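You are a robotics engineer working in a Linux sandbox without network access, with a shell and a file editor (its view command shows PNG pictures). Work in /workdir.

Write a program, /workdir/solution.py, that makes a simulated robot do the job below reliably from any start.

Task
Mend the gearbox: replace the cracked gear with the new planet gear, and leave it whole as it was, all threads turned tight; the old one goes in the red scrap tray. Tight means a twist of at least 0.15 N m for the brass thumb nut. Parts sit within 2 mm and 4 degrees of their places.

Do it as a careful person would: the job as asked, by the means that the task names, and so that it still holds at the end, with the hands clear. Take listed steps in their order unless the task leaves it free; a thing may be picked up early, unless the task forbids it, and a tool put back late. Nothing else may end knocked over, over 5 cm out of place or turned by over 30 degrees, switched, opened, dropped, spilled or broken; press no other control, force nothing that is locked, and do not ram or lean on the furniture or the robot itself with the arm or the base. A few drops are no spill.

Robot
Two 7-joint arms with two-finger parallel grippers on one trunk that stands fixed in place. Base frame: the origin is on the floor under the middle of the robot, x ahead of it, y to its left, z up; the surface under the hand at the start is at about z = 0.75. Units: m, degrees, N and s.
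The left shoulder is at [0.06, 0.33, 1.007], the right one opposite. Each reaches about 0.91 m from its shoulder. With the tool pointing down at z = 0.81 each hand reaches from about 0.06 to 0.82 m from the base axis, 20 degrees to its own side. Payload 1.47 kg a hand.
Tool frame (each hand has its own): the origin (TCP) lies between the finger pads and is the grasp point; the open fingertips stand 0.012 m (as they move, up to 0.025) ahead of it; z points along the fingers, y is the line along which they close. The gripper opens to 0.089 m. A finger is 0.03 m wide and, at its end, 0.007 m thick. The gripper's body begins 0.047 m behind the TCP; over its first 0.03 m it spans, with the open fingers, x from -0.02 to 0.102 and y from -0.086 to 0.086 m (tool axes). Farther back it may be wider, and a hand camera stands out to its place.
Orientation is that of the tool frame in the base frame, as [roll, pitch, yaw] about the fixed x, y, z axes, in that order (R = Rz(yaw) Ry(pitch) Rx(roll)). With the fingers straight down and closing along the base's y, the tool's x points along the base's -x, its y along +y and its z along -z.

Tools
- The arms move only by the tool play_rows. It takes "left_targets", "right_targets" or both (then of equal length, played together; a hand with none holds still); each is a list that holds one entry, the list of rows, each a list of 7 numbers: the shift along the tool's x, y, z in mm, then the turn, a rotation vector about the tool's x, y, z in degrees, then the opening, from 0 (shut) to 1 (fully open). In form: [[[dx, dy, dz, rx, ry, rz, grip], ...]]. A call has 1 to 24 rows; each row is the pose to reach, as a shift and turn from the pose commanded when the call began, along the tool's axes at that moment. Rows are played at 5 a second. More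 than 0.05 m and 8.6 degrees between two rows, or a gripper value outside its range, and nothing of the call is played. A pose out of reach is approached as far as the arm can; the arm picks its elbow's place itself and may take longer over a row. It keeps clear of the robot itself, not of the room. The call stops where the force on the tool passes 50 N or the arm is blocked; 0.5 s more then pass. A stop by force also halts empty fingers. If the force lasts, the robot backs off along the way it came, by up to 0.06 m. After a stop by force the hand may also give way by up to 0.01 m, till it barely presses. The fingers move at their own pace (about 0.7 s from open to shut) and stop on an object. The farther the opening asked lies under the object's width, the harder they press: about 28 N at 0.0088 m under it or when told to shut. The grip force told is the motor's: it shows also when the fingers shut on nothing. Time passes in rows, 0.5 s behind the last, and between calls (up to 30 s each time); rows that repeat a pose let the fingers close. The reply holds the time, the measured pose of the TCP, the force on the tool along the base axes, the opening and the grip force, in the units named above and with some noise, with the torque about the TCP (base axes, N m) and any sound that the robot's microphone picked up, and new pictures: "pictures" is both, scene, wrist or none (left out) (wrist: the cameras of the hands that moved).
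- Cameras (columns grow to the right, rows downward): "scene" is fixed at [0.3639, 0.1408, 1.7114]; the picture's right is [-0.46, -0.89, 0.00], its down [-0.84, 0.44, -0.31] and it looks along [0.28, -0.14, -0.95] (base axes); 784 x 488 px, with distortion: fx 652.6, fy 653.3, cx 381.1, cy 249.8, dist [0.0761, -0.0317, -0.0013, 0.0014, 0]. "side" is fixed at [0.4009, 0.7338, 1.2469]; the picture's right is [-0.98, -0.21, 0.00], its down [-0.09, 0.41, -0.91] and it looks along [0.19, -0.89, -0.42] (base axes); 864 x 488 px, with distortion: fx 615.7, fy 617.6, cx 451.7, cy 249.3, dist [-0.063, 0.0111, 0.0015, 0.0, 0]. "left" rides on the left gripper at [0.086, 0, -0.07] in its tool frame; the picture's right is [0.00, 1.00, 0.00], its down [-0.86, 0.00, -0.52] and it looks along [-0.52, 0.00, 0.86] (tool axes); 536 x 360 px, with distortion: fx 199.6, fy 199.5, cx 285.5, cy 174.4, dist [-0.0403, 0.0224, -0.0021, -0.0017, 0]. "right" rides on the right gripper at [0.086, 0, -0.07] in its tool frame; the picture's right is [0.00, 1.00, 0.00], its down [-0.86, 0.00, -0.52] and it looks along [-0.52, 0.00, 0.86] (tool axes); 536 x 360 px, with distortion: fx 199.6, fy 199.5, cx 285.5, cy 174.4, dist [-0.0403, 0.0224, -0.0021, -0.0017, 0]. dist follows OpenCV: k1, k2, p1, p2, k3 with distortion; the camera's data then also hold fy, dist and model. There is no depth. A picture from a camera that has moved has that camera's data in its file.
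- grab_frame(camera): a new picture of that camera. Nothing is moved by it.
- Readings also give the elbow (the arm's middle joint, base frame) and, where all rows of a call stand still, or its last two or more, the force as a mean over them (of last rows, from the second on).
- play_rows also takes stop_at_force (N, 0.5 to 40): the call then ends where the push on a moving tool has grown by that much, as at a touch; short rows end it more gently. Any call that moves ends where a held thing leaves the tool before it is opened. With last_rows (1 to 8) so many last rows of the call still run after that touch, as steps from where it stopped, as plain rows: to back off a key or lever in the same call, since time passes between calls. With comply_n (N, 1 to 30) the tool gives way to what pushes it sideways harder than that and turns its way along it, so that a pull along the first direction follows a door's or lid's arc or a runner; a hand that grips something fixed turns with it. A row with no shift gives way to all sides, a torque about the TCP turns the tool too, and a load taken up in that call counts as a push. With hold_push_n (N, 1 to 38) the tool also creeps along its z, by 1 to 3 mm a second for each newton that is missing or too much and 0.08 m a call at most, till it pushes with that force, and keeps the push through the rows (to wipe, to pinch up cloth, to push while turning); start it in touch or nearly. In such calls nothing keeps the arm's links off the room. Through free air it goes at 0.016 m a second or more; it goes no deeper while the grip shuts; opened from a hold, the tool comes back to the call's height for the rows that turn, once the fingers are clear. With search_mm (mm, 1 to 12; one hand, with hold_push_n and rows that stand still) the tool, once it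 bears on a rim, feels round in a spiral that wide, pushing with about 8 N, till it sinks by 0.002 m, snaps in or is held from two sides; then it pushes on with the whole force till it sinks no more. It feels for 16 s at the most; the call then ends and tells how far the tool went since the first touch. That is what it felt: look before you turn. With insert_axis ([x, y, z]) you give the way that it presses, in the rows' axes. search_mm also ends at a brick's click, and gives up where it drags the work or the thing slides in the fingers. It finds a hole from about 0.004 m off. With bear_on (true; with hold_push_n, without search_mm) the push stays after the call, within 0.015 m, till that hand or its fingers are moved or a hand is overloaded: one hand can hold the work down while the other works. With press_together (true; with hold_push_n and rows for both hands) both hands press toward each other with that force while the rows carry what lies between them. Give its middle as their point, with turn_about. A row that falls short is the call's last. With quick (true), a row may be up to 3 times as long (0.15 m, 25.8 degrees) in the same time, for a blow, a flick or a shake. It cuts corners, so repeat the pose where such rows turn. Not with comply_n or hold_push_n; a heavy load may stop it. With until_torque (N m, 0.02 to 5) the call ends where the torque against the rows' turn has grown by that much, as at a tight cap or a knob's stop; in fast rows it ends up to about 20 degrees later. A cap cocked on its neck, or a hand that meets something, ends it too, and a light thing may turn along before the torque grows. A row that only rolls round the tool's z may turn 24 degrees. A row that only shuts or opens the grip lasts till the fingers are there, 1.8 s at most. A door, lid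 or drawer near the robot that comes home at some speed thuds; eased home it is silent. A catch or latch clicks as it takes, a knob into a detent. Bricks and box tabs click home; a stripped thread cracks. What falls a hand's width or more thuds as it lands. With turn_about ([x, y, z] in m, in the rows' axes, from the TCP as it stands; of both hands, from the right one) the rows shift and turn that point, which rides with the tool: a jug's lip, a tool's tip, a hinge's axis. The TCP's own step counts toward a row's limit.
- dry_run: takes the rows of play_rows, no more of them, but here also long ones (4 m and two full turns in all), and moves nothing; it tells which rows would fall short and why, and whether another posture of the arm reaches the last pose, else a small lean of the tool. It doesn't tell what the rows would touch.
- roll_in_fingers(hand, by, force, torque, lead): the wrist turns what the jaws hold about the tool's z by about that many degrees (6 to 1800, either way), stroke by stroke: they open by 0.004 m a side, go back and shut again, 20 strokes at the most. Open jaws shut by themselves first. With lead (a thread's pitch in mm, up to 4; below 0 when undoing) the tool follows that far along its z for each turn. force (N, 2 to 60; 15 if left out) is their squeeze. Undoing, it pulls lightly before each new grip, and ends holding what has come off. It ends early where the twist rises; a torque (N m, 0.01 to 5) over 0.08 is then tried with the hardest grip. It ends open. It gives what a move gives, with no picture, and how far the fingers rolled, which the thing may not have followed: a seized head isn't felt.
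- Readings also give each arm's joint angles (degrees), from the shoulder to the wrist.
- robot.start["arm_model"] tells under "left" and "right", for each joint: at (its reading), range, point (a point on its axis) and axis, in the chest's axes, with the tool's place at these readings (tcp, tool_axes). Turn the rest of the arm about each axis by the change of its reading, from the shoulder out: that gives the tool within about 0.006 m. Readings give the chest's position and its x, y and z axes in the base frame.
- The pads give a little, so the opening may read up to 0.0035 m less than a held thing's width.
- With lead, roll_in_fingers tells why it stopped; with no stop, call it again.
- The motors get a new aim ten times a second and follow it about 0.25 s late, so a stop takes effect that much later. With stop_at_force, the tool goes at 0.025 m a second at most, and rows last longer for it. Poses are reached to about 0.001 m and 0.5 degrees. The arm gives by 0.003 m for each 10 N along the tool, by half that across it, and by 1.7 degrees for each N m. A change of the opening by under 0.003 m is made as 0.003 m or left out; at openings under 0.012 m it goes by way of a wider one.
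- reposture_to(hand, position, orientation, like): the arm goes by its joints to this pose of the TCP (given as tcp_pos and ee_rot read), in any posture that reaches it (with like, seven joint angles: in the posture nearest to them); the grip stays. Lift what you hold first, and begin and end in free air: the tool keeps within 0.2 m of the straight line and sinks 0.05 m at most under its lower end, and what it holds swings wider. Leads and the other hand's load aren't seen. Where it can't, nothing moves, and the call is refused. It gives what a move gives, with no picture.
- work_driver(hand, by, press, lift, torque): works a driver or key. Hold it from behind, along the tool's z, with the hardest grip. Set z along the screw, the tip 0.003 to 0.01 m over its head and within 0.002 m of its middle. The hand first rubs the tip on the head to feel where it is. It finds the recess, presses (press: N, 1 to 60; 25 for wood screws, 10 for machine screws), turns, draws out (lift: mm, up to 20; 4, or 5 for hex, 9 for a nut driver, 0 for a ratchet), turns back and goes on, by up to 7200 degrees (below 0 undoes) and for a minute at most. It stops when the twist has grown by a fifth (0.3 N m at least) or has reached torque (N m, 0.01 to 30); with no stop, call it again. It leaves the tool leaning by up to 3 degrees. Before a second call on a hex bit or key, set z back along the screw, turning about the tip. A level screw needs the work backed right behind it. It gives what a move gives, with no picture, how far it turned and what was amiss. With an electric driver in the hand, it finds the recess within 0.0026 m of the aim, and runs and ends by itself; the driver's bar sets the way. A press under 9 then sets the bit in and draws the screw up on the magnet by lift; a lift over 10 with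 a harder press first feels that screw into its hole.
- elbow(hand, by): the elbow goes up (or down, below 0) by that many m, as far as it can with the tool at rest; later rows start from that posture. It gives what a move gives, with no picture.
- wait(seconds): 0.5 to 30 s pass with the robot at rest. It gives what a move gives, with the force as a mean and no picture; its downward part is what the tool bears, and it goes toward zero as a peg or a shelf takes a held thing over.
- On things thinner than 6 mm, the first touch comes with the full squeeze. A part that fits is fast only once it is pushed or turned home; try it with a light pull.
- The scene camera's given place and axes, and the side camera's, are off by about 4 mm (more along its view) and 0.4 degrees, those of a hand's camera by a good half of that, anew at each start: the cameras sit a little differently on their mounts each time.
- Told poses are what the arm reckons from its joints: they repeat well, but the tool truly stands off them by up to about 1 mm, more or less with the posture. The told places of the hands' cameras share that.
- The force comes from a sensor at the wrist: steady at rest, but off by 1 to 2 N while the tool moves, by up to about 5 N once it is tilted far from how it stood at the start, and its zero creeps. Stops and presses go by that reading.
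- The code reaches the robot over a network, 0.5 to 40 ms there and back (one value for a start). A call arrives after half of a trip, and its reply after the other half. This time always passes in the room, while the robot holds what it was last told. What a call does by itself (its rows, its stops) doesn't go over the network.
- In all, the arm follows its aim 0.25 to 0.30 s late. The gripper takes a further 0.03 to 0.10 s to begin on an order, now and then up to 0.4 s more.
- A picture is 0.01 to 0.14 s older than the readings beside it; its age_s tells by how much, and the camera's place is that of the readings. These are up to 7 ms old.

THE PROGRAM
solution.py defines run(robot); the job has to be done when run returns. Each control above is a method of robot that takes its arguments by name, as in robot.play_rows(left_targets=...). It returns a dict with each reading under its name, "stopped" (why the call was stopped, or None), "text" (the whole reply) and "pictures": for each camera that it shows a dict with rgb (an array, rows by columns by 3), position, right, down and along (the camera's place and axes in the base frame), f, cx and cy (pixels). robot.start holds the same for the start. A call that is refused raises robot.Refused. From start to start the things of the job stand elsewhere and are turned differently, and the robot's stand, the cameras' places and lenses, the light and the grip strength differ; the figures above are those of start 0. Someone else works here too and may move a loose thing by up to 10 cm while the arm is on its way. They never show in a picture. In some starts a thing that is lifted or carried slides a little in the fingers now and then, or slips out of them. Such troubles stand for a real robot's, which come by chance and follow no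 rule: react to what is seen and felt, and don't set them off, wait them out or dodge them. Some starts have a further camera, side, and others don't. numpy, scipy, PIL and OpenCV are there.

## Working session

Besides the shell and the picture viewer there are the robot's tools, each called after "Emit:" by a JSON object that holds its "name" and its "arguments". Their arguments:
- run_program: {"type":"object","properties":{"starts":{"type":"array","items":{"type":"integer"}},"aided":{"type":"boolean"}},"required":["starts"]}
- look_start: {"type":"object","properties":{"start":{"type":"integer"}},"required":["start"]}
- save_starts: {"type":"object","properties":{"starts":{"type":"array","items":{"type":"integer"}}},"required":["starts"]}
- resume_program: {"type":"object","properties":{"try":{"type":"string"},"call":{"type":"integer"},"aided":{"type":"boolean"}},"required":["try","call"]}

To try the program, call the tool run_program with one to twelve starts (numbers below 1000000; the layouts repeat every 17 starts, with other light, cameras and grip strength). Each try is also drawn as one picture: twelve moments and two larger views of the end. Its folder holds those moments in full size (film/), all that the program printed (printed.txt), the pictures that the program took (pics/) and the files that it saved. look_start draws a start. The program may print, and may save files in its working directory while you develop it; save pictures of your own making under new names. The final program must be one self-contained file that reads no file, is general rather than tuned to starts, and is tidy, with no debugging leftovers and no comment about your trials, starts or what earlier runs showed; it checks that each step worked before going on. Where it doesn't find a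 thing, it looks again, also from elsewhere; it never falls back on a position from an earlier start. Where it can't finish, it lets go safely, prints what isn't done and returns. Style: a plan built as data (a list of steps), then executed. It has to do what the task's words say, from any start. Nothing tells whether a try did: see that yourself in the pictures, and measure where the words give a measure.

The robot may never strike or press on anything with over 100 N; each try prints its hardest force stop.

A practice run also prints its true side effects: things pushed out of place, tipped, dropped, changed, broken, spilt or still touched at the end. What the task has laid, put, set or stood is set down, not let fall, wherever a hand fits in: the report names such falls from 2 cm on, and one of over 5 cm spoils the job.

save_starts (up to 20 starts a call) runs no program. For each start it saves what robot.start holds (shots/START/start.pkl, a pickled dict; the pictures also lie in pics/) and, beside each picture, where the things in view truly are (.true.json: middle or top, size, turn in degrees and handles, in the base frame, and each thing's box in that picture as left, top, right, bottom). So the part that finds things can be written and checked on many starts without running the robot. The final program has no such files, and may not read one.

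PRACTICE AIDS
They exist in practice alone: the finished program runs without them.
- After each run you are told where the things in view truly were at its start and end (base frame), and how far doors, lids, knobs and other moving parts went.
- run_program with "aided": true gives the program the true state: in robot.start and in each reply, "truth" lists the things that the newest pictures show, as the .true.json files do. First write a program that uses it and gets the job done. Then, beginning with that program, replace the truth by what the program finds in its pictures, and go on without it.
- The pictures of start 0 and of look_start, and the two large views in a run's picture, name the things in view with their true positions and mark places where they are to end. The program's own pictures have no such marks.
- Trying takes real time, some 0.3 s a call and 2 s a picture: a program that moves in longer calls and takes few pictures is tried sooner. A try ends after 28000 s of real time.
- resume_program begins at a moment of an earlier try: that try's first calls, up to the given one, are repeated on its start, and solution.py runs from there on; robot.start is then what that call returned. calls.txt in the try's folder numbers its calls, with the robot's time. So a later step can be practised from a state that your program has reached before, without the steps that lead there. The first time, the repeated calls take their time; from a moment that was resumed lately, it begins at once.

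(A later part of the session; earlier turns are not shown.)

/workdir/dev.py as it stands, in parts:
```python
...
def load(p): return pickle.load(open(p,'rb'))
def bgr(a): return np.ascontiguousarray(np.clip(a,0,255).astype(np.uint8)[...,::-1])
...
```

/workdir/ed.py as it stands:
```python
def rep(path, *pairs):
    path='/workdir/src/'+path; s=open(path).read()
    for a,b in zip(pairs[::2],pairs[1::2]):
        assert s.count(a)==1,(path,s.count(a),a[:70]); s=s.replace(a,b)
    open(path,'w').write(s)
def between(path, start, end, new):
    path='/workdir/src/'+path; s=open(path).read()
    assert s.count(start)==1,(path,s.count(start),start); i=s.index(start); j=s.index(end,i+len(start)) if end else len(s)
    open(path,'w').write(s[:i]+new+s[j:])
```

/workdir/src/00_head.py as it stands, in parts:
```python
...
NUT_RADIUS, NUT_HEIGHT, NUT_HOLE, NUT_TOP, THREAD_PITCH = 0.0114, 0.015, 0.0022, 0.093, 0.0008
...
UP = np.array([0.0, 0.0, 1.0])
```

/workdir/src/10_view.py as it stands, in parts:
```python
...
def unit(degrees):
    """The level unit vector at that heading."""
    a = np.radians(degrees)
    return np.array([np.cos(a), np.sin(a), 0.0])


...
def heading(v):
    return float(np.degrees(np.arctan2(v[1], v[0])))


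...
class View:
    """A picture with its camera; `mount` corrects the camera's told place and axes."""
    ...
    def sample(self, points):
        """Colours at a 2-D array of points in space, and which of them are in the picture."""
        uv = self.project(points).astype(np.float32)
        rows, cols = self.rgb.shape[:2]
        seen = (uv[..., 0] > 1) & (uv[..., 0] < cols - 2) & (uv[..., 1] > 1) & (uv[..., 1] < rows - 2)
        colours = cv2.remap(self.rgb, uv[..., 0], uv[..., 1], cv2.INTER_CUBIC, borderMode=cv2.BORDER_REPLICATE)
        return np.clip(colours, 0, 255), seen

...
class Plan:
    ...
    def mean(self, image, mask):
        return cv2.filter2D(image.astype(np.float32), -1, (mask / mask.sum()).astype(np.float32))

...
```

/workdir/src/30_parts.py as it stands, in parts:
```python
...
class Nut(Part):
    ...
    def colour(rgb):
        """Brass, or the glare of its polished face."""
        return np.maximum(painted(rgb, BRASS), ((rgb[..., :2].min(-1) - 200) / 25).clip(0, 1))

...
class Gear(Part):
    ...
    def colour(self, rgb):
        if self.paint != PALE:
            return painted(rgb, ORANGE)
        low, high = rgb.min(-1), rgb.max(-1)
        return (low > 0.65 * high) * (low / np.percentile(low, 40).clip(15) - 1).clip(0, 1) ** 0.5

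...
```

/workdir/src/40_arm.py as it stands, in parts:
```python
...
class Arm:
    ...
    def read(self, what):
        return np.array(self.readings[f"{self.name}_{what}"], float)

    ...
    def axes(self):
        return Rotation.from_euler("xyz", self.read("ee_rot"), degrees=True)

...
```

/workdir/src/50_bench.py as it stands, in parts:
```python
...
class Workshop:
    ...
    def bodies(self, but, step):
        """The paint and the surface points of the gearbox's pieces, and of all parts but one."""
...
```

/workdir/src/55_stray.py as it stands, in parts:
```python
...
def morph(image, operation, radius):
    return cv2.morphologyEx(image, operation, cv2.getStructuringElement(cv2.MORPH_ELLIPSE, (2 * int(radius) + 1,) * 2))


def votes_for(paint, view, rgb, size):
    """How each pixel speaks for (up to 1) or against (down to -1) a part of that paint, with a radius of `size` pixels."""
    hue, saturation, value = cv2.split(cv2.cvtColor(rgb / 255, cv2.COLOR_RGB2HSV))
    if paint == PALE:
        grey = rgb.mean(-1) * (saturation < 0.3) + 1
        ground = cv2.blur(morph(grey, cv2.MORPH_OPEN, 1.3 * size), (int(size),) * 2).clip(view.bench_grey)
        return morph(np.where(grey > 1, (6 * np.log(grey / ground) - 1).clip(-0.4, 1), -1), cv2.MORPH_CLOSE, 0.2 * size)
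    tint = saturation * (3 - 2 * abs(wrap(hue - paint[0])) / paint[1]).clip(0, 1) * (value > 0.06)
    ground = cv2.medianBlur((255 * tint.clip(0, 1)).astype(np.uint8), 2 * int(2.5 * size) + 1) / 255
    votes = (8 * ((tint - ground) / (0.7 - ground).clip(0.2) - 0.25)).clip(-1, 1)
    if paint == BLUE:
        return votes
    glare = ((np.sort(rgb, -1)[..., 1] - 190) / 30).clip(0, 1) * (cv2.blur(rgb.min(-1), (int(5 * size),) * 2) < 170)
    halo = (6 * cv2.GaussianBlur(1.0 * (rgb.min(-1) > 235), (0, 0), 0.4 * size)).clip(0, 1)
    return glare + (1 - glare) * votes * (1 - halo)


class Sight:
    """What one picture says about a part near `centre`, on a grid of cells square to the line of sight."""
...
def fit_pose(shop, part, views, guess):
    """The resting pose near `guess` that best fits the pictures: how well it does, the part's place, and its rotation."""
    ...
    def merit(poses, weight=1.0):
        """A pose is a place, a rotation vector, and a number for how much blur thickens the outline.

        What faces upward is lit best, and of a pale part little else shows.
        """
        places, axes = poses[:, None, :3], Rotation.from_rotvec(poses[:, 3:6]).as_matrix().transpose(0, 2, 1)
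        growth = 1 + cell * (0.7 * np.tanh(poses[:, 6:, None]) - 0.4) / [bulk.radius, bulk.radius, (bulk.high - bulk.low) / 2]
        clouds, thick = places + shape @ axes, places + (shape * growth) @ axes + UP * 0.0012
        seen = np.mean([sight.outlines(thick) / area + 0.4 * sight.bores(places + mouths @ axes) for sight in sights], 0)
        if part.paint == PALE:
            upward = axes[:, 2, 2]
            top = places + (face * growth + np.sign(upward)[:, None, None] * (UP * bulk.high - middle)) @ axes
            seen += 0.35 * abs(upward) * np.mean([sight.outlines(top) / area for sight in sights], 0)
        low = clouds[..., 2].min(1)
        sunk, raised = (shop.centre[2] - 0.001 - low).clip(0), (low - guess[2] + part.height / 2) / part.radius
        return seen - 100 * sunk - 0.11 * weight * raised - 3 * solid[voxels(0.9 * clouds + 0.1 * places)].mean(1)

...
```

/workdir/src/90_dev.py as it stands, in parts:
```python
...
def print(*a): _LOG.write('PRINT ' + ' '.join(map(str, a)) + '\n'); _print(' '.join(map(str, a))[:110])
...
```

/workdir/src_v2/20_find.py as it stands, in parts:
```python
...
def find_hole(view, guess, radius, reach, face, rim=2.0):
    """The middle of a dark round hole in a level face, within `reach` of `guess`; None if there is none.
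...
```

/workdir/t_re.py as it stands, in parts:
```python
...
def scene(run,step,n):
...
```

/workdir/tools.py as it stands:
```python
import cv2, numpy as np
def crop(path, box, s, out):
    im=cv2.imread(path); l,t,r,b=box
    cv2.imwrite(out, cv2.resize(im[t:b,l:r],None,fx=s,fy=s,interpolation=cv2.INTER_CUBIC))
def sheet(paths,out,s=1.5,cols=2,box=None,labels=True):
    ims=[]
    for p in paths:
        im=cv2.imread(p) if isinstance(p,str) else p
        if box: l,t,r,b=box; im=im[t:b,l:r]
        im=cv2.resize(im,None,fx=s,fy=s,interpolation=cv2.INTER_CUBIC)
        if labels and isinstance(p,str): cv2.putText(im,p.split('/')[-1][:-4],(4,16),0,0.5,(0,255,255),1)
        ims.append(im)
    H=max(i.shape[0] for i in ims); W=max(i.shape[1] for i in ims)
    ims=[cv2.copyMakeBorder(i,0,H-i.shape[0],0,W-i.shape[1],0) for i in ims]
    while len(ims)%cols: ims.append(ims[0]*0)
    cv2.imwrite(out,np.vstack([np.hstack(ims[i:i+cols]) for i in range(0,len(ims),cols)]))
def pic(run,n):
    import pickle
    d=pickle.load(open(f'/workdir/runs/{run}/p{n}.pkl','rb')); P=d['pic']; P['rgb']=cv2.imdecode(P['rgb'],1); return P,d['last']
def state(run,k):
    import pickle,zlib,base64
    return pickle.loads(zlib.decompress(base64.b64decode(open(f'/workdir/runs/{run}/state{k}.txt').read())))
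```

View /workdir/v/a.png

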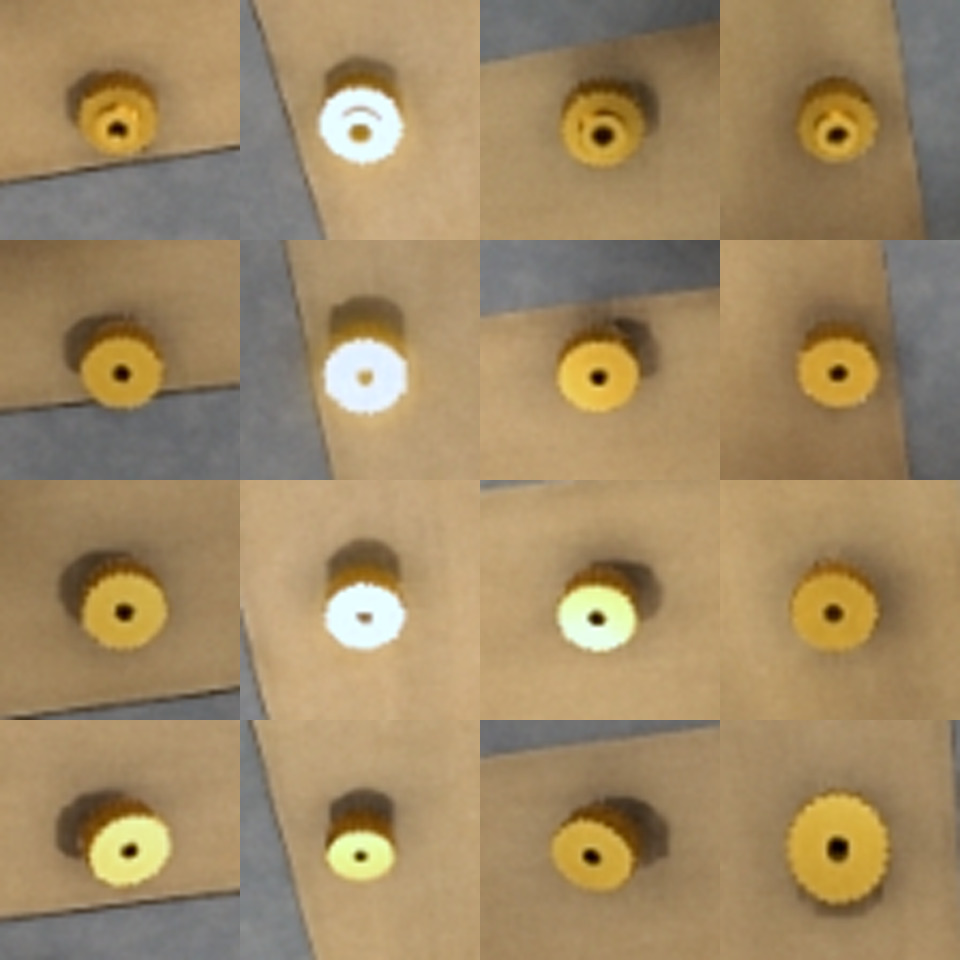

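```bash
cd /workdir && cat dev.py && nproc && cat > t_bench.py <<'E'
"""benchmark of fit_pose on all recorded stray fits: t_bench.py [kind]"""
from t_re import *
import glob,multiprocessing as mp
IDX={'first nut':0,'second nut':1,'third nut':2,'cover':3,'new gear':5,'cracked gear':6}
TN={'nut':'brass thumb nut','cover':'gearbox cover','new':'planet gear','cracked':'cracked gear'}
def cases():
    for f in sorted(glob.glob('runs/0[1-9]*_start*/log.txt')):
        run=f.split('/')[1]
        if int(run[:3])<15: continue
        L=open(f).read().split('\n'); step=0
        for i,l in enumerate(L):
            if l.startswith('STEP'): step=int(l.split()[1])
            if l.startswith('  survey'): last=[int(x) for x in re.findall(r'pic(\d+)',l)]
            if l.startswith('  fit_pose'):
                nxt=next(x for x in L[i+1:] if not x.startswith(('    #','      truth')))
                if nxt.startswith(('  fit_pose','  survey')): continue
                m=re.match(r'  fit_pose\(,(.*?),\((.*?)\),\[(.*?)\]',l); ns=sorted(set(last+[int(x) for x in re.findall(r'\d+',m.group(2))]))
                g=np.array(m.group(3).split(),float)/1000; name=m.group(1); kind=next(k for k in TN if k in name)
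                tr=[t for n in ns for t in pic(run,n)[1].get('truth',[]) if t['name']==TN[kind]]
                if not tr: continue
                t=min(tr,key=lambda t:np.linalg.norm(t['centre']-g))
                if np.linalg.norm(t['centre']-g)<0.015: yield dict(run=run,step=step,kind=kind,idx=IDX[name],ns=ns,g=g,centre=np.array(t['centre']),tilt=t['tilt'])
def prep(c):
    shop=scene(c['run'],c['step'],c['ns'][0]); part=shop.parts[c['idx']]; part.fitted=False
    if c['kind']!='cover' and not shop.cover.fitted and shop.cover.place[2]>0.8: shop.cover.place=None
    return shop,part,[View(pic(c['run'],n)[0],shop.main.mount) for n in c['ns']]
def one(c):
    shop,part,views=prep(c); sc,pl,ro=fit_pose(shop,part,views,c['g']); mid=pl+ro.apply(UP*part.height/2)
    tilt=np.degrees(np.arccos(ro.apply(UP)[2])); e=abs(tilt-c['tilt'])
    if c['kind']=='cover': e=min(e,abs(180-tilt-c['tilt']))
    return sc,1000*np.linalg.norm(mid-c['centre']),e,tilt
if __name__=='__main__':
    import pickle
    C=list(cases()); pickle.dump(C,open('cases.pkl','wb')); K=sys.argv[1:]
    I=[i for i,c in enumerate(C) if not K or c['kind'] in K]
    R=mp.Pool().map(one,[C[i] for i in I],1)
    for k in TN:
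        a=np.array([r for i,r in zip(I,R) if C[i]['kind']==k])
        if len(a): print(k,len(a),'score',np.percentile(a[:,0],[0,10,50]).round(2),'mm',np.percentile(a[:,1],[50,90,100]).round(1),'deg',np.percentile(a[:,2],[50,90,100]).round(0))
    for i,r in zip(I,R):
        c=C[i]
        if r[1]>3 or r[2]>12: print(i,c['run'],c['step'],c['kind'],(c['centre']*1000).round(),round(c['tilt']),'->',np.round(r,1))
E
export OMP_NUM_THREADS=1; time python3 t_bench.py
```

```text
import glob,pickle,json,sys
exec(''.join(open(f).read() for f in sorted(glob.glob('/workdir/src/[0-8]*.py'))))
from tools import *
def load(p): return pickle.load(open(p,'rb'))
def bgr(a): return np.ascontiguousarray(np.clip(a,0,255).astype(np.uint8)[...,::-1])
def truth(d,name): return [t for t in d['last']['truth'] if t['name']==name]
S8=[1,2,4,6,8,9,10,13,14,15,16,17]
2
nut 66 score [0.79 0.88 1.28] mm [1.7 2.6 3.2] deg [  3.  10. 178.]
cover 25 score [1.06 1.35 1.92] mm [1.2 1.9 2.4] deg [0. 1. 1.]
new 13 score [0.61 0.63 0.94] mm [ 1.3 11.5 13.2] deg [  3. 125. 153.]
cracked 33 score [0.39 0.47 0.79] mm [1.9 7.1 7.7] deg [ 3. 33. 66.]
12 015_start5 6 nut [436.  52. 757.] 0 -> [1.3 3.1 0.4 0.4]
22 016_start13 4 nut [442.  91. 757.] 180 -> [  1.3   3.1   0.8 179.2]
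42 017_start10 7 nut [550.  28. 813.] 151 -> [  0.9   1.8 115.6  35.4]
45 017_start10 8 nut [550.  28. 813.] 150 -> [  1.    2.5 110.7  39.3]
49 017_start10 9 cracked [571.  56. 811.] 0 -> [ 0.6  7.3 35.5 35.5]
50 017_start10 9 cracked [571.  56. 811.] 0 -> [ 0.6  5.7 30.9 30.9]
53 017_start15 10 new [571. 106. 821.] 0 -> [  0.8  13.  152.6 152.6]
54 017_start16 9 cracked [573. -47. 766.] 134 -> [  0.9   1.9  16.6 150.6]
57 017_start16 10 new [571. 106. 821.] 0 -> [  0.9  13.2 148.2 148.2]
69 017_start6 10 new [571. 106. 811.] 0 -> [ 0.6  5.8 31.1 31.1]
72 017_start9 9 cracked [571. 106. 811.] 0 -> [ 0.5  6.9 32.9 32.9]
81 018_start10 9 cracked [571.  56. 811.] 0 -> [ 0.5  7.5 31.8 31.8]
89 018_start12 9 cracked [621.  56. 811.] 0 -> [ 0.6  7.2 34.9 34.9]
111 018_start16 9 cracked [515. 148. 772.] 90 -> [  0.5   7.7  65.8 155.8]
126 018_start6 14 nut [440. 116. 757.] 0 -> [  1.3   3.  173.7 173.7]
127 018_start6 14 nut [425.  83. 757.] 0 -> [  1.2   2.7 175.2 175.2]
130 018_start7 6 nut [490.  -7. 757.] 0 -> [  1.3   3.2 175.4 175.4]
131 018_start7 6 nut [468.  16. 757.] 0 -> [  1.2   2.6 177.8 177.8]
real	4m30.506s
user	8m3.371s
sys	0m35.169s
```

```bash
cd /workdir && cat > t.py <<'E'
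from t_bench import *
import pickle
C=pickle.load(open('cases.pkl','rb')); ims=[]
for i in map(int,sys.argv[1:]):
    c=C[i]; shop,part,views=prep(c); cell,half=0.0009+0.04*part.radius,1.4*part.radius+0.015; bodies=shop.bodies(part,.75*cell); A=[];B=[]
    for v in views[-4:]:
        s=Sight(shop,v,c['g'],half,cell,part,bodies); t=((np.arange(s.size*3)+.5)/3-s.size/2)*cell
        rgb=v.sample(c['g']+np.stack(np.meshgrid(t,t),-1)@s.axes[:,:2].T)[0]
        A.append(cv2.resize(bgr(rgb),(170,170),interpolation=cv2.INTER_CUBIC)); B.append(cv2.cvtColor(cv2.resize((s.votes.reshape(s.size,-1)*127+127).astype(np.uint8),(170,170),interpolation=0),cv2.COLOR_GRAY2BGR))
        if i in (130,126):
            h=cv2.cvtColor(rgb/255,cv2.COLOR_RGB2HSV); n=len(h); print(i,[tuple(np.round(h[k,n//2],2).tolist()) for k in range(n//2-42,n//2+1,6)])
    ims+=A+B
sheet(ims,'v/a.png',s=1,cols=8)
E
python3 t.py 126 127 130 22 111 42 | sed -E 's/([0-9]\.[0-9]{2})[0-9]+/\1/g'
```

```text
126 [(34.33, 0.40, 0.62), (32.68, 0.38, 0.50), (30.79, 0.64, 0.31), (34.02, 0.82, 0.44), (40.95, 0.62, 0.80), (45.09, 0.66, 0.92), (44.59, 0.62, 0.91), (39.93, 0.83, 0.38)]
126 [(34.20, 0.40, 0.41), (31.52, 0.46, 0.36), (37.40, 0.60, 0.36), (38.00, 0.81, 0.49), (40.61, 0.62, 0.67), (205.91, 0.03, 0.98), (209.83, 0.10, 1.0), (191.11, 0.01, 0.98)]
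126 [(24.54, 0.07, 0.40), (31.10, 0.34, 0.47), (31.67, 0.51, 0.36), (36.25, 0.60, 0.40), (38.31, 0.89, 0.38), (41.68, 0.68, 0.68), (42.61, 0.74, 0.68), (41.04, 0.64, 0.69)]
126 [(32.72, 0.40, 0.57), (31.17, 0.41, 0.52), (33.08, 0.54, 0.50), (36.40, 0.83, 0.46), (39.84, 0.76, 0.63), (41.06, 0.74, 0.73), (41.22, 0.72, 0.75), (34.31, 1.0, 0.31)]
130 [(35.06, 0.43, 0.55), (32.24, 0.43, 0.47), (33.20, 0.62, 0.37), (34.18, 0.87, 0.43), (39.29, 0.76, 0.63), (42.61, 0.74, 0.76), (42.09, 0.72, 0.75), (34.5, 1.0, 0.31)]
130 [(34.63, 0.46, 0.47), (34.97, 0.55, 0.41), (38.50, 0.68, 0.44), (39.43, 0.79, 0.57), (40.54, 0.33, 0.77), (210.41, 0.10, 1.0), (209.46, 0.10, 1.0), (59.09, 0.02, 0.89)]
130 [(33.11, 0.25, 0.43), (33.20, 0.40, 0.43), (33.88, 0.5, 0.38), (35.72, 0.77, 0.37), (38.93, 0.81, 0.56), (42.49, 0.72, 0.86), (42.52, 0.72, 0.87), (41.47, 0.76, 0.63)]
130 [(32.13, 0.43, 0.52), (32.91, 0.46, 0.46), (32.79, 0.60, 0.44), (34.95, 0.86, 0.46), (39.43, 0.69, 0.72), (41.40, 0.75, 0.79), (41.15, 0.68, 0.81), (35.40, 0.97, 0.34)]
```

View /workdir/v/a.png

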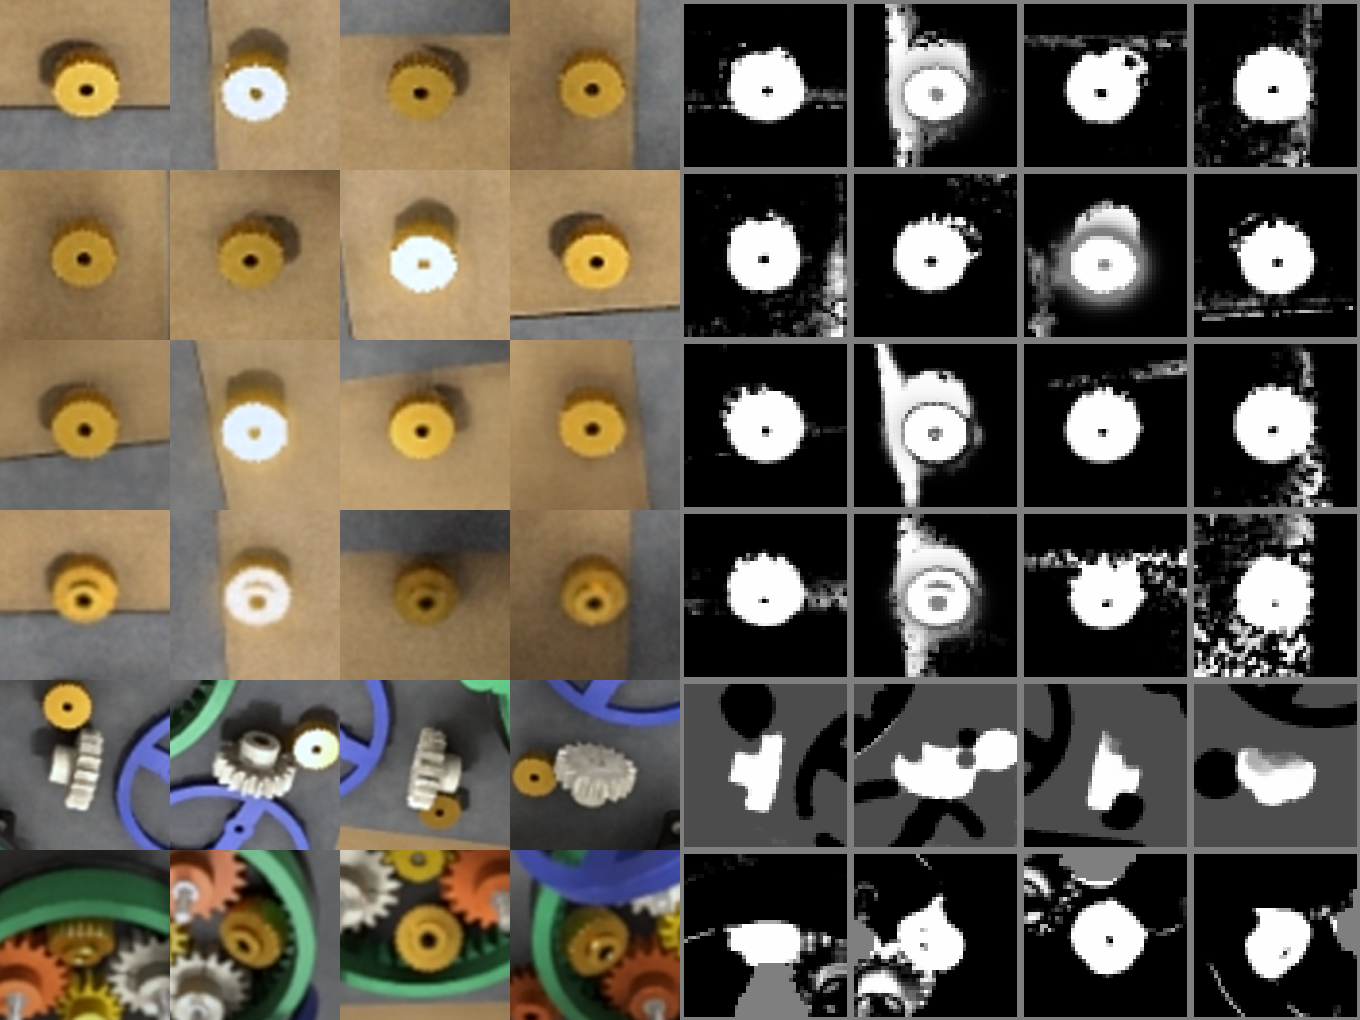

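```bash
cd /workdir && cat > e.py <<'E'
from ed import *
rep('55_stray.py','''    glare = ((np.sort''','''    votes = np.minimum(votes, (value / (morph(value * (votes > 0), cv2.MORPH_DILATE, 0.7 * size) + 0.01)) ** 2)  # shadows look alike
    glare = ((np.sort''',
'shop.centre[2] - 0.001 - low','shop.centre[2] - 0.002 - low')
E
python3 e.py; export OMP_NUM_THREADS=1; time python3 t_bench.py nut new
```

```text
nut 66 score [0.34 0.41 0.97] mm [1.5 2.1 3.1] deg [  7.  14. 177.]
new 13 score [0.32 0.33 0.67] mm [ 1.2 11.3 12.6] deg [  5. 128. 150.]
1 015_start0 4 nut [475. 108. 759.] 0 -> [ 1.   1.1 13.4 13.4]
5 015_start11 4 nut [626. 210. 759.] 0 -> [ 1.   1.4 12.3 12.3]
8 015_start3 6 nut [487.  10. 759.] 0 -> [ 1.1  1.2 14.5 14.5]
19 016_start12 13 nut [488.  52. 762.] 90 -> [  0.4   3.1  33.2 123.2]
40 017_start10 6 nut [550.  28. 813.] 151 -> [  0.5   1.5 118.9  32.1]
41 017_start10 7 nut [550.  28. 813.] 151 -> [  0.4   2.  121.1  29.9]
42 017_start10 7 nut [550.  28. 813.] 151 -> [  0.5   1.7 117.8  33.2]
45 017_start10 8 nut [550.  28. 813.] 150 -> [  0.5   1.9 118.2  31.8]
53 017_start15 10 new [571. 106. 821.] 0 -> [  0.4  12.6 148.4 148.4]
57 017_start16 10 new [571. 106. 821.] 0 -> [  0.5  12.1 150.3 150.3]
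63 017_start2 14 nut [487.  10. 759.] 0 -> [ 1.   1.8 14.  14. ]
69 017_start6 10 new [571. 106. 811.] 0 -> [ 0.3  7.7 42.5 42.5]
76 017_start9 13 nut [527. 166. 759.] 180 -> [  0.8   1.4 176.5   3.5]
106 018_start15 10 new [571. 106. 811.] 0 -> [ 0.3  8.2 45.7 45.7]
110 018_start16 5 nut [486. 141. 759.] 0 -> [ 1.   0.4 12.6 12.6]
122 018_start6 10 new [571. 106. 811.] 0 -> [ 0.3  6.8 39.3 39.3]
real	1m51.601s
user	3m16.192s
sys	0m15.541s
```

```bash
cd /workdir && cat > e.py <<'E'
from ed import *
rep('55_stray.py','''    votes = np.minimum(votes, (value / (morph(value * (votes > 0), cv2.MORPH_DILATE, 0.7 * size) + 0.01)) ** 2)  # shadows look alike
''','')
E
python3 e.py; cat > t.py <<'E'
from t_bench import *
import pickle
def rim(view,hole):
    away=heading(hole-view.place)
    pts=hole+np.array([unit(away+a) for a in range(-20,21,5)])[:,None]*np.array([0.0092,0.0097,0.0102])[:,None]
    return Nut.colour(view.sample(pts)[0]).mean()
C=pickle.load(open('cases.pkl','rb'))
for i,c in enumerate(C):
    if c['kind']=='nut' and (c['tilt']<8 or c['tilt']>172):
        shop,part,views=prep(c); r=[]
        for v in views:
            h=find_hole(v,c['centre']+UP*0.0085,NUT_HOLE,0.004,Nut.colour,rim=3.0)
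            r.append(None if h is None else round(float(rim(v,h)),2))
        print(i,round(c['tilt']),round(c['centre'][2]*1000),r)
R=[]
for f in sorted(glob.glob('runs/01[4-8]_start*/log.txt')):
    run=f.split('/')[1]; 
    try: mount=state(run,4)[1]['mount']
    except Exception: continue
    for m in re.finditer(r'  measure\(\w+ nut,pic(\d+),.*?\) = \(\[(.*?)\]',open(f).read()):
        v=View(pic(run,int(m.group(1)))[0],mount); R.append((round(float(rim(v,np.array(m.group(2).split(),float)/1000+UP*NUT_HEIGHT)),2),run,m.group(1)))
print(len(R),sorted(R)[:12])
E
python3 t.py
```

```text
1 0 759 [0.65, 0.94, 1.0, 0.49]
3 0 759 [0.71, 0.53, 1.0, 0.12]
5 0 759 [0.59, 0.47, 0.97, 0.43]
6 0 759 [0.63, 0.43, 1.0, 0.32]
7 0 759 [0.6, 0.51, 1.0, 0.81]
8 0 759 [0.49, 0.57, 1.0, 0.27]
9 0 759 [0.51, 0.43, 1.0, 0.37]
10 180 759 [0.0, 0.0, 0.04, 0.0, 0.0, 0.0, 0.0, 0.0]
12 0 757 [0.57, 1.0, 0.82, 0.9]
14 0 759 [0.58, 0.52, 1.0, 0.38]
15 1 837 [0.92, 0.69, 0.97, 0.96, 0.97, 1.0, 0.99, 0.96]
16 0 759 [0.43, 1.0, 0.94, 0.66]
20 0 757 [0.57, 1.0, 0.99, 0.98]
21 180 759 [0.02, 0.0, 0.0, 0.0, 0.0, 0.0, 0.0, 0.0]
22 180 757 [0.0, 0.0, 0.07, 0.57]
24 0 757 [0.36, 0.89, 0.89, 0.97]
25 0 759 [0.48, 0.34, 1.0, 0.35]
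28 0 759 [0.73, 0.53, 0.98, 0.5, 0.33, 0.98, 0.49, 0.62]
30 0 759 [0.78, 0.43, 1.0, 0.18]
38 0 759 [0.68, 0.51, 0.89, 0.18]
46 180 757 [0.13, 0.0, 0.26, 0.46]
48 0 757 [0.78, 0.94, 0.89, 0.98]
63 0 759 [0.39, 0.35, 1.0, 0.31]
64 0 759 [0.91, 0.43, 1.0, 0.47, 0.38, 1.0, 0.51, 0.63]
67 0 759 [0.66, 0.36, 1.0, 0.36]
68 0 759 [0.55, 0.77, 0.98, 0.49]
76 180 759 [0.06, 0.0, 0.0, 0.0, 0.0, 0.0, 0.0, 0.0]
78 0 759 [None, 0.98, 0.99, 0.51]
84 180 759 [0.01, 0.0, 0.0, 0.0, 0.06, 0.0, None, 0.0]
85 180 757 [0.37, 0.0, 0.0, 0.17, 0.41, 0.12, 0.0, 0.21]
87 0 757 [0.92, 1.0, 0.81, 1.0]
88 0 759 [0.39, 0.24, 1.0, 0.42]
91 0 757 [0.75, 1.0, 0.99, 0.83]
95 0 757 [0.85, 0.92, 0.94, 1.0]
96 180 759 [0.01, 0.0, 0.11, 0.0, 0.0, 0.0, 0.0, 0.0]
98 0 759 [0.04, 0.93, 0.91, 0.65]
102 0 842 [0.91, 0.14, 0.7, 0.47]
104 0 759 [0.43, 1.0, 0.93, 0.68]
107 180 759 [0.0, 0.0, 0.0, 0.0, 0.13, 0.01, 0.0, 0.0]
109 0 757 [0.86, 1.0, 0.95, 0.76]
110 0 759 [0.57, 0.43, 0.98, 0.28]
119 0 759 [0.48, 0.34, 0.87, 0.49]
125 180 757 [0.08, 0.0, 0.16, 0.75, 0.67, 0.06, 0.0, 0.03]
126 0 757 [0.15, 0.99, 0.96, 0.95]
127 0 757 [0.93, 1.0, 0.98, 0.95, 0.96, 0.99, 1.0, 0.77]
128 0 757 [0.57, 1.0, 0.82, 0.96, 0.99, 0.99, 0.96, 0.85]
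129 180 757 [0.06, 0.19, 0.35, 0.12]
130 0 757 [0.55, 1.0, 0.72, 0.93]
131 0 757 [0.73, 1.0, 0.99, 0.99, 0.91, 0.28, 1.0, 0.91]
132 0 757 [0.91, 0.87, 0.88, 1.0, 0.81, 0.91, 1.0, 0.6]
175 [(0.1, '016_start12', '606'), (0.14, '018_start14', '717'), (0.21, '018_start6', '531'), (0.33, '018_start12', '592'), (0.45, '014_start3', '320'), (0.51, '018_start7', '599'), (0.56, '018_start14', '538'), (0.57, '014_start5', '397'), (0.6, '014_start3', '426'), (0.6, '014_start5', '291'), (0.6, '016_start12', '397'), (0.6, '018_start10', '764')]
```

```bash
cd /workdir && python3 - <<'E'
s=open('t.py').read()
a=s.index('    pts='); b=s.index('C=pickle')
s=s[:a]+'''    radii=np.linspace(0.0045,0.0135,19)
    rgb=view.sample(hole+np.array([unit(away+a) for a in range(-15,16,5)])[:,None]*radii[:,None])[0].mean(0)
    return 1000*radii[1+np.argmax(np.linalg.norm(rgb[2:]-rgb[:-2],axis=1))]
'''+s[b:]
s=s.replace("print(i,round(c['tilt']),round(c['centre'][2]*1000),r)","print(i,round(c['tilt']),round(c['centre'][2]*1000),r) if c['tilt']>90 or min(x or 11 for x in r)<10.6 else 0")
open('t.py','w').write(s)
E
python3 t.py
```

```text
6 0 759 [11.0, 10.5, 11.5, 11.0]
8 0 759 [11.0, 10.5, 11.5, 10.5]
10 180 759 [7.5, 8.0, 9.0, 9.0, 9.0, 8.5, 8.0, 9.0]
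12 0 757 [10.5, 11.0, 11.0, 11.0]
15 1 837 [11.0, 10.5, 11.0, 11.0, 11.0, 11.5, 11.0, 11.0]
16 0 759 [11.0, 11.5, 10.0, 11.0]
21 180 759 [9.0, 8.0, 9.5, 8.5, 8.5, 8.5, 7.0, 7.0]
22 180 757 [9.0, 9.0, 9.0, 8.5]
24 0 757 [11.0, 10.5, 10.5, 11.0]
28 0 759 [11.0, 10.5, 11.0, 11.0, 11.0, 11.0, 11.0, 11.0]
46 180 757 [8.0, 8.5, 9.0, 8.0]
48 0 757 [10.5, 11.0, 11.0, 11.0]
68 0 759 [11.0, 10.5, 11.0, 11.0]
76 180 759 [9.5, 7.5, 7.5, 9.0, 8.5, 9.0, 9.0, 7.5]
78 0 759 [None, 11.0, 10.5, 11.0]
84 180 759 [10.0, 9.5, 7.5, 6.5, 9.0, 8.5, None, 7.0]
85 180 757 [9.0, 9.0, 8.5, 6.0, 9.0, 8.5, 9.0, 9.0]
96 180 759 [8.0, 8.5, 9.0, 7.5, 8.5, 9.0, 9.0, 9.5]
102 0 842 [11.0, 10.5, 11.5, 11.0]
104 0 759 [11.0, 11.5, 10.5, 11.5]
107 180 759 [9.0, 9.0, 8.5, 7.0, 9.0, 8.5, 8.5, 8.5]
109 0 757 [11.5, 11.0, 10.5, 11.0]
119 0 759 [11.5, 10.5, 11.0, 11.0]
125 180 757 [8.5, 8.0, 8.0, 9.0, 6.0, 9.0, 8.5, 9.0]
126 0 757 [11.0, 11.0, 10.5, 11.0]
127 0 757 [11.0, 11.0, 10.5, 10.5, 11.0, 11.0, 11.5, 10.5]
128 0 757 [11.0, 11.5, 11.0, 10.5, 11.0, 5.0, 11.0, 10.5]
129 180 757 [11.5, 9.0, 9.0, 7.0]
175 [(7.5, '018_start6', '531'), (9.5, '018_start14', '717'), (10.5, '014_start13', '323'), (10.5, '014_start14', '333'), (10.5, '014_start14', '341'), (10.5, '014_start14', '446'), (10.5, '014_start15', '301'), (10.5, '014_start16', '297'), (10.5, '014_start3', '328'), (10.5, '014_start5', '291'), (10.5, '014_start5', '389'), (10.5, '014_start5', '397')]
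```

```bash
cd /workdir && grep -n "pic531" -A3 -B3 runs/018_start6/log.txt | cut -c1-420 | head -20; python3 -c "
from dev import *
sheet([bgr(pic('018_start6',531)[0]['rgb'])],'v/a.png',s=1.6,cols=1)"; ./ev.py 018_start6
```

```text
769-    #530 t970 play r n19 [118.5, -144.3, 112.0, 27.6, -3.3, 138.4, 0.4] -> [536.2, 38.5, 888.8] [179.9, 15.0, -130.0] F[0.3, -0.8, 0.4] T0.02 w36.0 j[-83, -53, 101, 104, 68, 63, 128] 
770-    #531 t971 play r n2 [0.0, 0.0, 0.0, 0.0, 0.0, 0.0, 0.4] -> [536.1, 38.4, 889.1] [179.9, 15.0, -130.0] F[0.3, -0.9, 0.4] T0.02 w36.0 j[-83, -53, 101, 104, 68, 63, 128] pictures=wrist
771-      truth sun gea [586, 80, 811] -89/0; planet  [616, 80, 811] 10/0; planet  [571, 106, 811] 169/0; planet  [571, 54, 811] -110/0; ring ge [586, 80, 811] -90/0; gearbox [586, 80, 826] -90/0; brass t [616, 80, 837] -27/0; brass t [571, 106, 837] -37/0; brass t [527, 29, 759] -78/0; cracked [692, 81, 766] -144/0; red scr [690, 83, 763] 80/0
772:  measure(third nut,pic531,[527.5  28.5 752. ],0.018) = ([527.7  24.1 752. ],0) [0.0s]
773:  look_closely(,third nut,[527.5  28.5 752. ]) = (pic531,True) [0.4s]
774:  locate(,third nut) = pic531 [0.4s]
775-    #532 t973 play r n4 [-27.4, -0.1, -103.5, 0.0, 0.0, -0.0, 0.4] -> [535.5, 38.1, 996.8] [179.9, 15.0, -130.0] F[0.2, -0.7, 0.3] T0.01 w36.0 j[-82, -48, 93, 95, 59, 74, 134] 
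776-    #533 t974 play r n3 [-6.1, 0.2, 0.2, 0.0, 15.0, 0.0, 0.4] -> [539.4, 43.4, 997.9] [180.0, -0.2, -129.9] F[0.6, -0.6, 0.7] T-0.01 w36.0 j[-99, -52, 101, 72, 51, 93, 142] 
777-    #534 t977 play r n13 [0.0, 0.0, -0.0, 0.0, 0.0, -302.8, 0.4] -> [539.8, 42.7, 997.8] [179.9, 0.2, 173.0] F[0.6, -0.9, 0.8] T-0.02 w36.0 j[-119, -30, 147, 76, 16, 79, -144] 
== runs/018_start6
 258[6] INJECTED drop of the third nut at [570.9 53.2 841.5] row 3
  fit (1.274,[527.5 28.5 751.1],axis[ 0.02 -0.01 1. ]) | true brass t [527, 29, 759] -78/0
 320[9] INJECTED drop of the cracked gear at [572.6 102.8 851.5] row 1
  fit (0.3841,[594.4 106.5 820.5],axis[ 0.56 0.82 -0.11]) | true cracked [601, 114, 821] 141/90
 365[9]  best_pinch(,cracked gear) = (57.48,left,[594.1 103.9 829.8],65.93,-55,0.0432) [2.8s]
  fit (1.137,[419.8 102.3 751.5],axis[-0.01 -0.02 1. ]) | true cracked [420, 103, 760] -169/0
 482[10] INJECTED drop of the new gear at [573.5 103.6 851.7] row 0
  fit (0.6345,[570.8 105.2 800.5],axis[-0.05 0.15 0.99]) | true planet  [571, 106, 811] 169/0
 535[11] INJECTED drop of the cover at [553.1 233.1 844.2] row 6
  fit (1.546,[590. 81.9 834.2],axis[0.01 0.02 1. ]) | true gearbox [590, 82, 839] -93/0
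 562[11]  best_pinch(,cover) = (17.27,left,[538.1 84.7 833.9],85.41,0,0.02303) [4.0s]
  fit (1.976,[524.6 226.3 751.4],axis[-0.01 -0.01 1. ]) | true gearbox [525, 227, 756] -80/0
 778[14] #535  the right forearm leant on something, up to 33 N | stops so far: 1 | stopped in row 11 (right hand): the arm was blocked (forearm
 787[14] INJECTED drop of the third nut at [527. 24.5 853.6] row 10
  fit (1.157,[403.6 57.5 766.1],axis[ 0.01 -0. -1. ]) | true brass t [527, 29, 759] -78/0
 823[14]  best_pinch(,third nut) = (115.9,left,[398.1 50.8 767.2],50.52,-60,0.03788) [0.2s]
 838[14] #581  left hand out of reach, approached as far as the arm can: row 5 (row 5: the arm would meet the other arm; short by 0.003 m and 7.
 845[14] #587  left hand out of reach, approached as far as the arm can: row 1 (row 1: the arm would meet the other arm; short by 0.024 m and 0.
  fit (1.196,[427.4 90.4 766.1],axis[ 0. 0. -1.]) | true brass t [527, 29, 759] -78/0
 882[14]  best_pinch(,third nut) = (115.8,left,[430.3 82.2 767.2],109.4,-60,0.03784) [0.2s]
  fit (1.186,[428.5 121.3 766.1],axis[ 0.01 -0.01 -1. ]) | true brass t [428, 122, 757] 54/180
 949[14]  best_pinch(,third nut) = (115.7,left,[431.1 129.5 767.2],253.1,-60,0.0379) [0.2s]
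  fit (1.298,[440.4 115.7 767.2],axis[ 0.04 -0.11 -0.99]) | true brass t [440, 116, 757] -59/0
 998[14]  best_pinch(,third nut) = (104.5,left,[444.8 121.3 766.6],238.4,-60,0.03857) [0.3s]
  fit (1.239,[425.5 82.5 766.8],axis[-0.01 -0.07 -1. ]) | true brass t [425, 83, 757] -121/0
 1064[14]  best_pinch(,third nut) = (103.7,left,[428.7 88.8 766.2],244.4,-60,0.03804) [0.2s]
  fit (1.245,[426.8 84.9 751. ],axis[0. 0. 1.]) | true brass t [427, 86, 757] 149/0
 1218[16] PRINT the gearbox is mended
```

View /workdir/v/a.png

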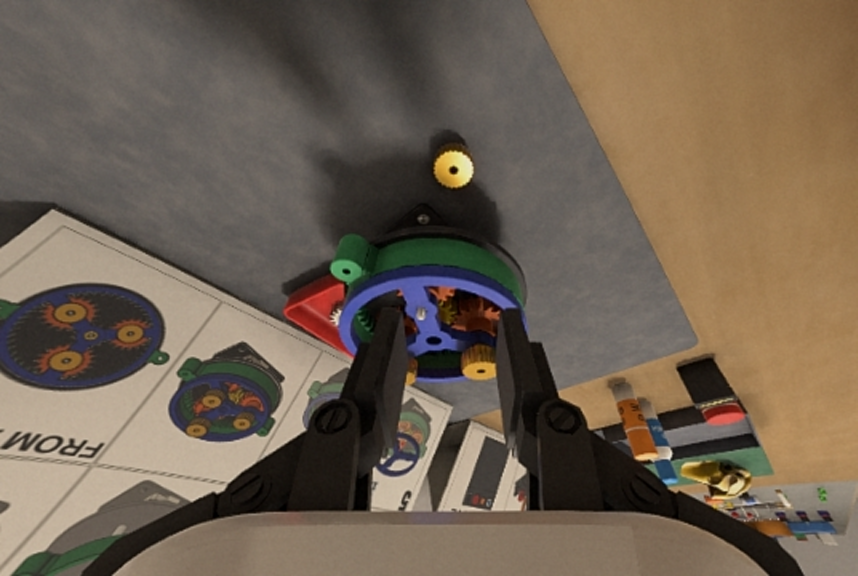

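```bash
cd /workdir && sed -n '764,792p' runs/018_start6/log.txt | grep -v truth | cut -c1-330; grep -h "play r\|repo r" runs/018_start6/log.txt | head -5 | cut -c1-200; grep -c "leant" runs/*/log.txt | grep -v ":0"
```

```text
STEP 14 screw_on_nut[2] after call 525 t954
    #526 t956 play l n4 [-0.5, 0.2, -107.1, -0.0, 0.0, 0.0, 0.4] -> [571.0, 105.7, 997.1] [-179.9, 0.1, 128.4] F[-0.4, 0.7, 0.7] T0.0 w35.6 j[23, 16, 1, 91, 0, 72, 152] 
    #527 t958 play l n12 [0.0, 0.0, -0.0, 0.0, 0.0, 287.1, 0.4] -> [571.8, 105.6, 996.8] [-179.8, 0.0, -159.0] F[-0.5, 1.2, 0.3] T0.02 w35.6 j[-6, 19, 35, 91, -11, 73, -128] 
    #528 t961 play l n11 [111.5, 240.9, -145.5, -0.1, 0.0, -6.6, 0.4] -> [378.8, 289.8, 1142.5] [-179.8, 0.0, -152.2] F[-0.2, 1.0, 0.4] T0.01 w35.6 j[-16, -30, 16, 114, 8, 94, -154] 
    #529 t966 play r n19 [4.8, 186.9, 126.2, 9.3, -3.3, 140.8, 0.4] -> [462.5, -122.1, 1015.3] [179.8, 7.6, 11.1] F[0.4, -0.6, 0.9] T-0.02 w36.0 j[-74, -13, 93, 106, 14, 82, 5] 
    #530 t970 play r n19 [118.5, -144.3, 112.0, 27.6, -3.3, 138.4, 0.4] -> [536.2, 38.5, 888.8] [179.9, 15.0, -130.0] F[0.3, -0.8, 0.4] T0.02 w36.0 j[-83, -53, 101, 104, 68, 63, 128] 
    #531 t971 play r n2 [0.0, 0.0, 0.0, 0.0, 0.0, 0.0, 0.4] -> [536.1, 38.4, 889.1] [179.9, 15.0, -130.0] F[0.3, -0.9, 0.4] T0.02 w36.0 j[-83, -53, 101, 104, 68, 63, 128] pictures=wrist
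  measure(third nut,pic531,[527.5  28.5 752. ],0.018) = ([527.7  24.1 752. ],0) [0.0s]
  look_closely(,third nut,[527.5  28.5 752. ]) = (pic531,True) [0.4s]
  locate(,third nut) = pic531 [0.4s]
    #532 t973 play r n4 [-27.4, -0.1, -103.5, 0.0, 0.0, -0.0, 0.4] -> [535.5, 38.1, 996.8] [179.9, 15.0, -130.0] F[0.2, -0.7, 0.3] T0.01 w36.0 j[-82, -48, 93, 95, 59, 74, 134] 
    #533 t974 play r n3 [-6.1, 0.2, 0.2, 0.0, 15.0, 0.0, 0.4] -> [539.4, 43.4, 997.9] [180.0, -0.2, -129.9] F[0.6, -0.6, 0.7] T-0.01 w36.0 j[-99, -52, 101, 72, 51, 93, 142] 
    #534 t977 play r n13 [0.0, 0.0, -0.0, 0.0, 0.0, -302.8, 0.4] -> [539.8, 42.7, 997.8] [179.9, 0.2, 173.0] F[0.6, -0.9, 0.8] T-0.02 w36.0 j[-119, -30, 147, 76, 16, 79, -144] 
    #535 t980 play r n14 [116.9, -350.4, -144.3, -0.0, 0.0, 20.7, 0.4] -> [435.8, -170.7, 1089.0] [-179.9, 0.2, 159.6] F[0.7, -1.0, 0.8] T-0.01 w36.0 j[-121, 16, 150, 111, -8, 83, -129]  || the right forearm leant on something, up to 33 N | stops so far: 1 | stopped in row 11 (right hand): the arm was blocked (forearm on somethi
    #536 t984 play l n14 [-6.5, -304.0, 252.3, -0.0, -0.0, -12.1, 0.4] -> [526.4, 22.2, 889.6] [-180.0, 0.1, -140.1] F[-0.8, 0.8, 0.4] T0.01 w35.6 j[-1, 26, 40, 102, -20, 59, -94]  || stops so far: 1
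    #537 t989 play l n11 [-0.3, 0.1, 107.9, -0.0, 0.0, -0.0, 0.4] -> [526.8, 22.6, 782.4] [-180.0, 0.1, -140.1] F[-0.7, 0.6, 0.7] T0.01 w35.6 j[3, 36, 34, 106, -27, 46, -89] stop_at_force=6 || stops so far: 1
    #538 t991 play l n12 [-0.3, 0.1, 11.1, -0.0, 0.0, -0.0, 0.4] -> [526.6, 22.1, 776.5] [-180.0, 0.0, -140.1] F[-0.4, 0.7, 0.7] T0.01 w35.6 j[4, 37, 34, 106, -28, 46, -88] stop_at_force=2.5 || stops so far: 1 | stopped in row 9 (left hand): the force on the tool changed by as much as was asked; the commanded pose now lies on th
    #539 t992 play l n1 [-2.2, 0.8, -3.5, -0.0, 0.0, -0.1, 0.4] -> [527.6, 23.9, 779.8] [-180.0, 0.0, -140.1] F[-0.5, 0.8, 0.3] T0.01 w35.6 j[3, 37, 34, 106, -28, 46, -89]  || stops so far: 1
    #540 t993 play l n1 [0.0, 0.0, 0.0, 0.0, 0.0, 0.0, 0.0] -> [527.6, 24.0, 779.7] [-180.0, 0.0, -140.1] F[-0.5, 0.9, 0.6] T0.02 w22.8 j[3, 37, 34, 106, -28, 46, -89]  || stops so far: 1
  take(,third nut,(24.9,left,[527.7  24.1 752. ],40,0)) = None [0.0s]
    #541 t994 play l n4 [0.1, -0.0, -99.3, -0.0, -0.0, 0.1, 0.0] -> [527.0, 24.5, 878.6] [179.9, 0.0, -140.1] F[-0.4, 1.3, -0.4] T0.01 w22.8 j[-1, 27, 39, 103, -20, 57, -94]  || stops so far: 1
    #542 t997 play l n12 [0.0, 0.0, -0.0, 0.0, 0.0, -222.7, 0.3] -> [527.3, 24.6, 879.0] [179.9, 0.1, 82.5] F[-0.4, 0.7, 0.5] T0.01 w27.6 j[31, 22, 3, 103, -1, 55, 116]  || heard: thud | stops so far: 1
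INJECTED drop of the third nut at [527.   24.5 853.6] row 10
    #543 t998 play l n1 [0.0, 0.0, -25.0, 0.0, 0.0, 0.0, 0.0] -> [527.0, 24.5, 903.8] [179.9, 0.1, 82.5] F[-0.7, 0.7, 0.3] T0.02 w0.0 j[31, 20, 3, 102, -1, 58, 116]  || stops so far: 1
  present(,[570.9  53.5 835. ],307.6) !! Again('the third nut slipped out of the fingers')
PRINT trying again: the third nut slipped out of the fingers
    #544 t999 play l n2 [34.5, -2.8, 4.0, 0.1, 0.1, -4.3, 1.0] -> [528.6, 59.6, 899.9] [-179.9, -0.1, 86.7] F[-0.6, 0.7, 0.7] T0.01 w88.8 j[29, 17, 1, 106, 0, 57, 117]  || stops so far: 1
    #545 t1000 play l n2 [0.0, 0.0, 0.0, 0.0, 0.0, 0.0, 1.0] -> [528.7, 59.2, 900.0] [-179.9, -0.1, 86.7] F[-0.3, 0.8, 0.7] T0.02 w88.8 j[29, 17, 1, 106, 0, 57, 117] pictures=wrist || stops so far: 1
    #2 t4 repo r n1 [] -> [451.6, -100.8, 1051.3] [179.9, 0.0, -179.9] F[-0.1, 0.2, 0.2] T0.0 w88.8 j[-9, -6, 37, 109, 4, 76, -153] 
    #4 t8 play r n8 [71.9, -188.9, -91.0, 0.1, -0.0, 28.0, 1.0] -> [379.1, -289.9, 1142.2] [179.9, 0.1, 152.0] F[0.0, 0.2, -0.2] T0.0 w88.8 j[-18, -30, 17, 114, 8, 94, -154] 
    #529 t966 play r n19 [4.8, 186.9, 126.2, 9.3, -3.3, 140.8, 0.4] -> [462.5, -122.1, 1015.3] [179.8, 7.6, 11.1] F[0.4, -0.6, 0.9] T-0.02 w36.0 j[-74, -13, 93, 106, 14, 82, 5] 
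    #530 t970 play r n19 [118.5, -144.3, 112.0, 27.6, -3.3, 138.4, 0.4] -> [536.2, 38.5, 888.8] [179.9, 15.0, -130.0] F[0.3, -0.8, 0.4] T0.02 w36.0 j[-83, -53, 101, 104, 68, 63, 128] 
    #531 t971 play r n2 [0.0, 0.0, 0.0, 0.0, 0.0, 0.0, 0.4] -> [536.1, 38.4, 889.1] [179.9, 15.0, -130.0] F[0.3, -0.9, 0.4] T0.02 w36.0 j[-83, -53, 101, 104, 68, 63, 128] pictures=wrist
runs/009_start1/log.txt:1
runs/018_start6/log.txt:1
```

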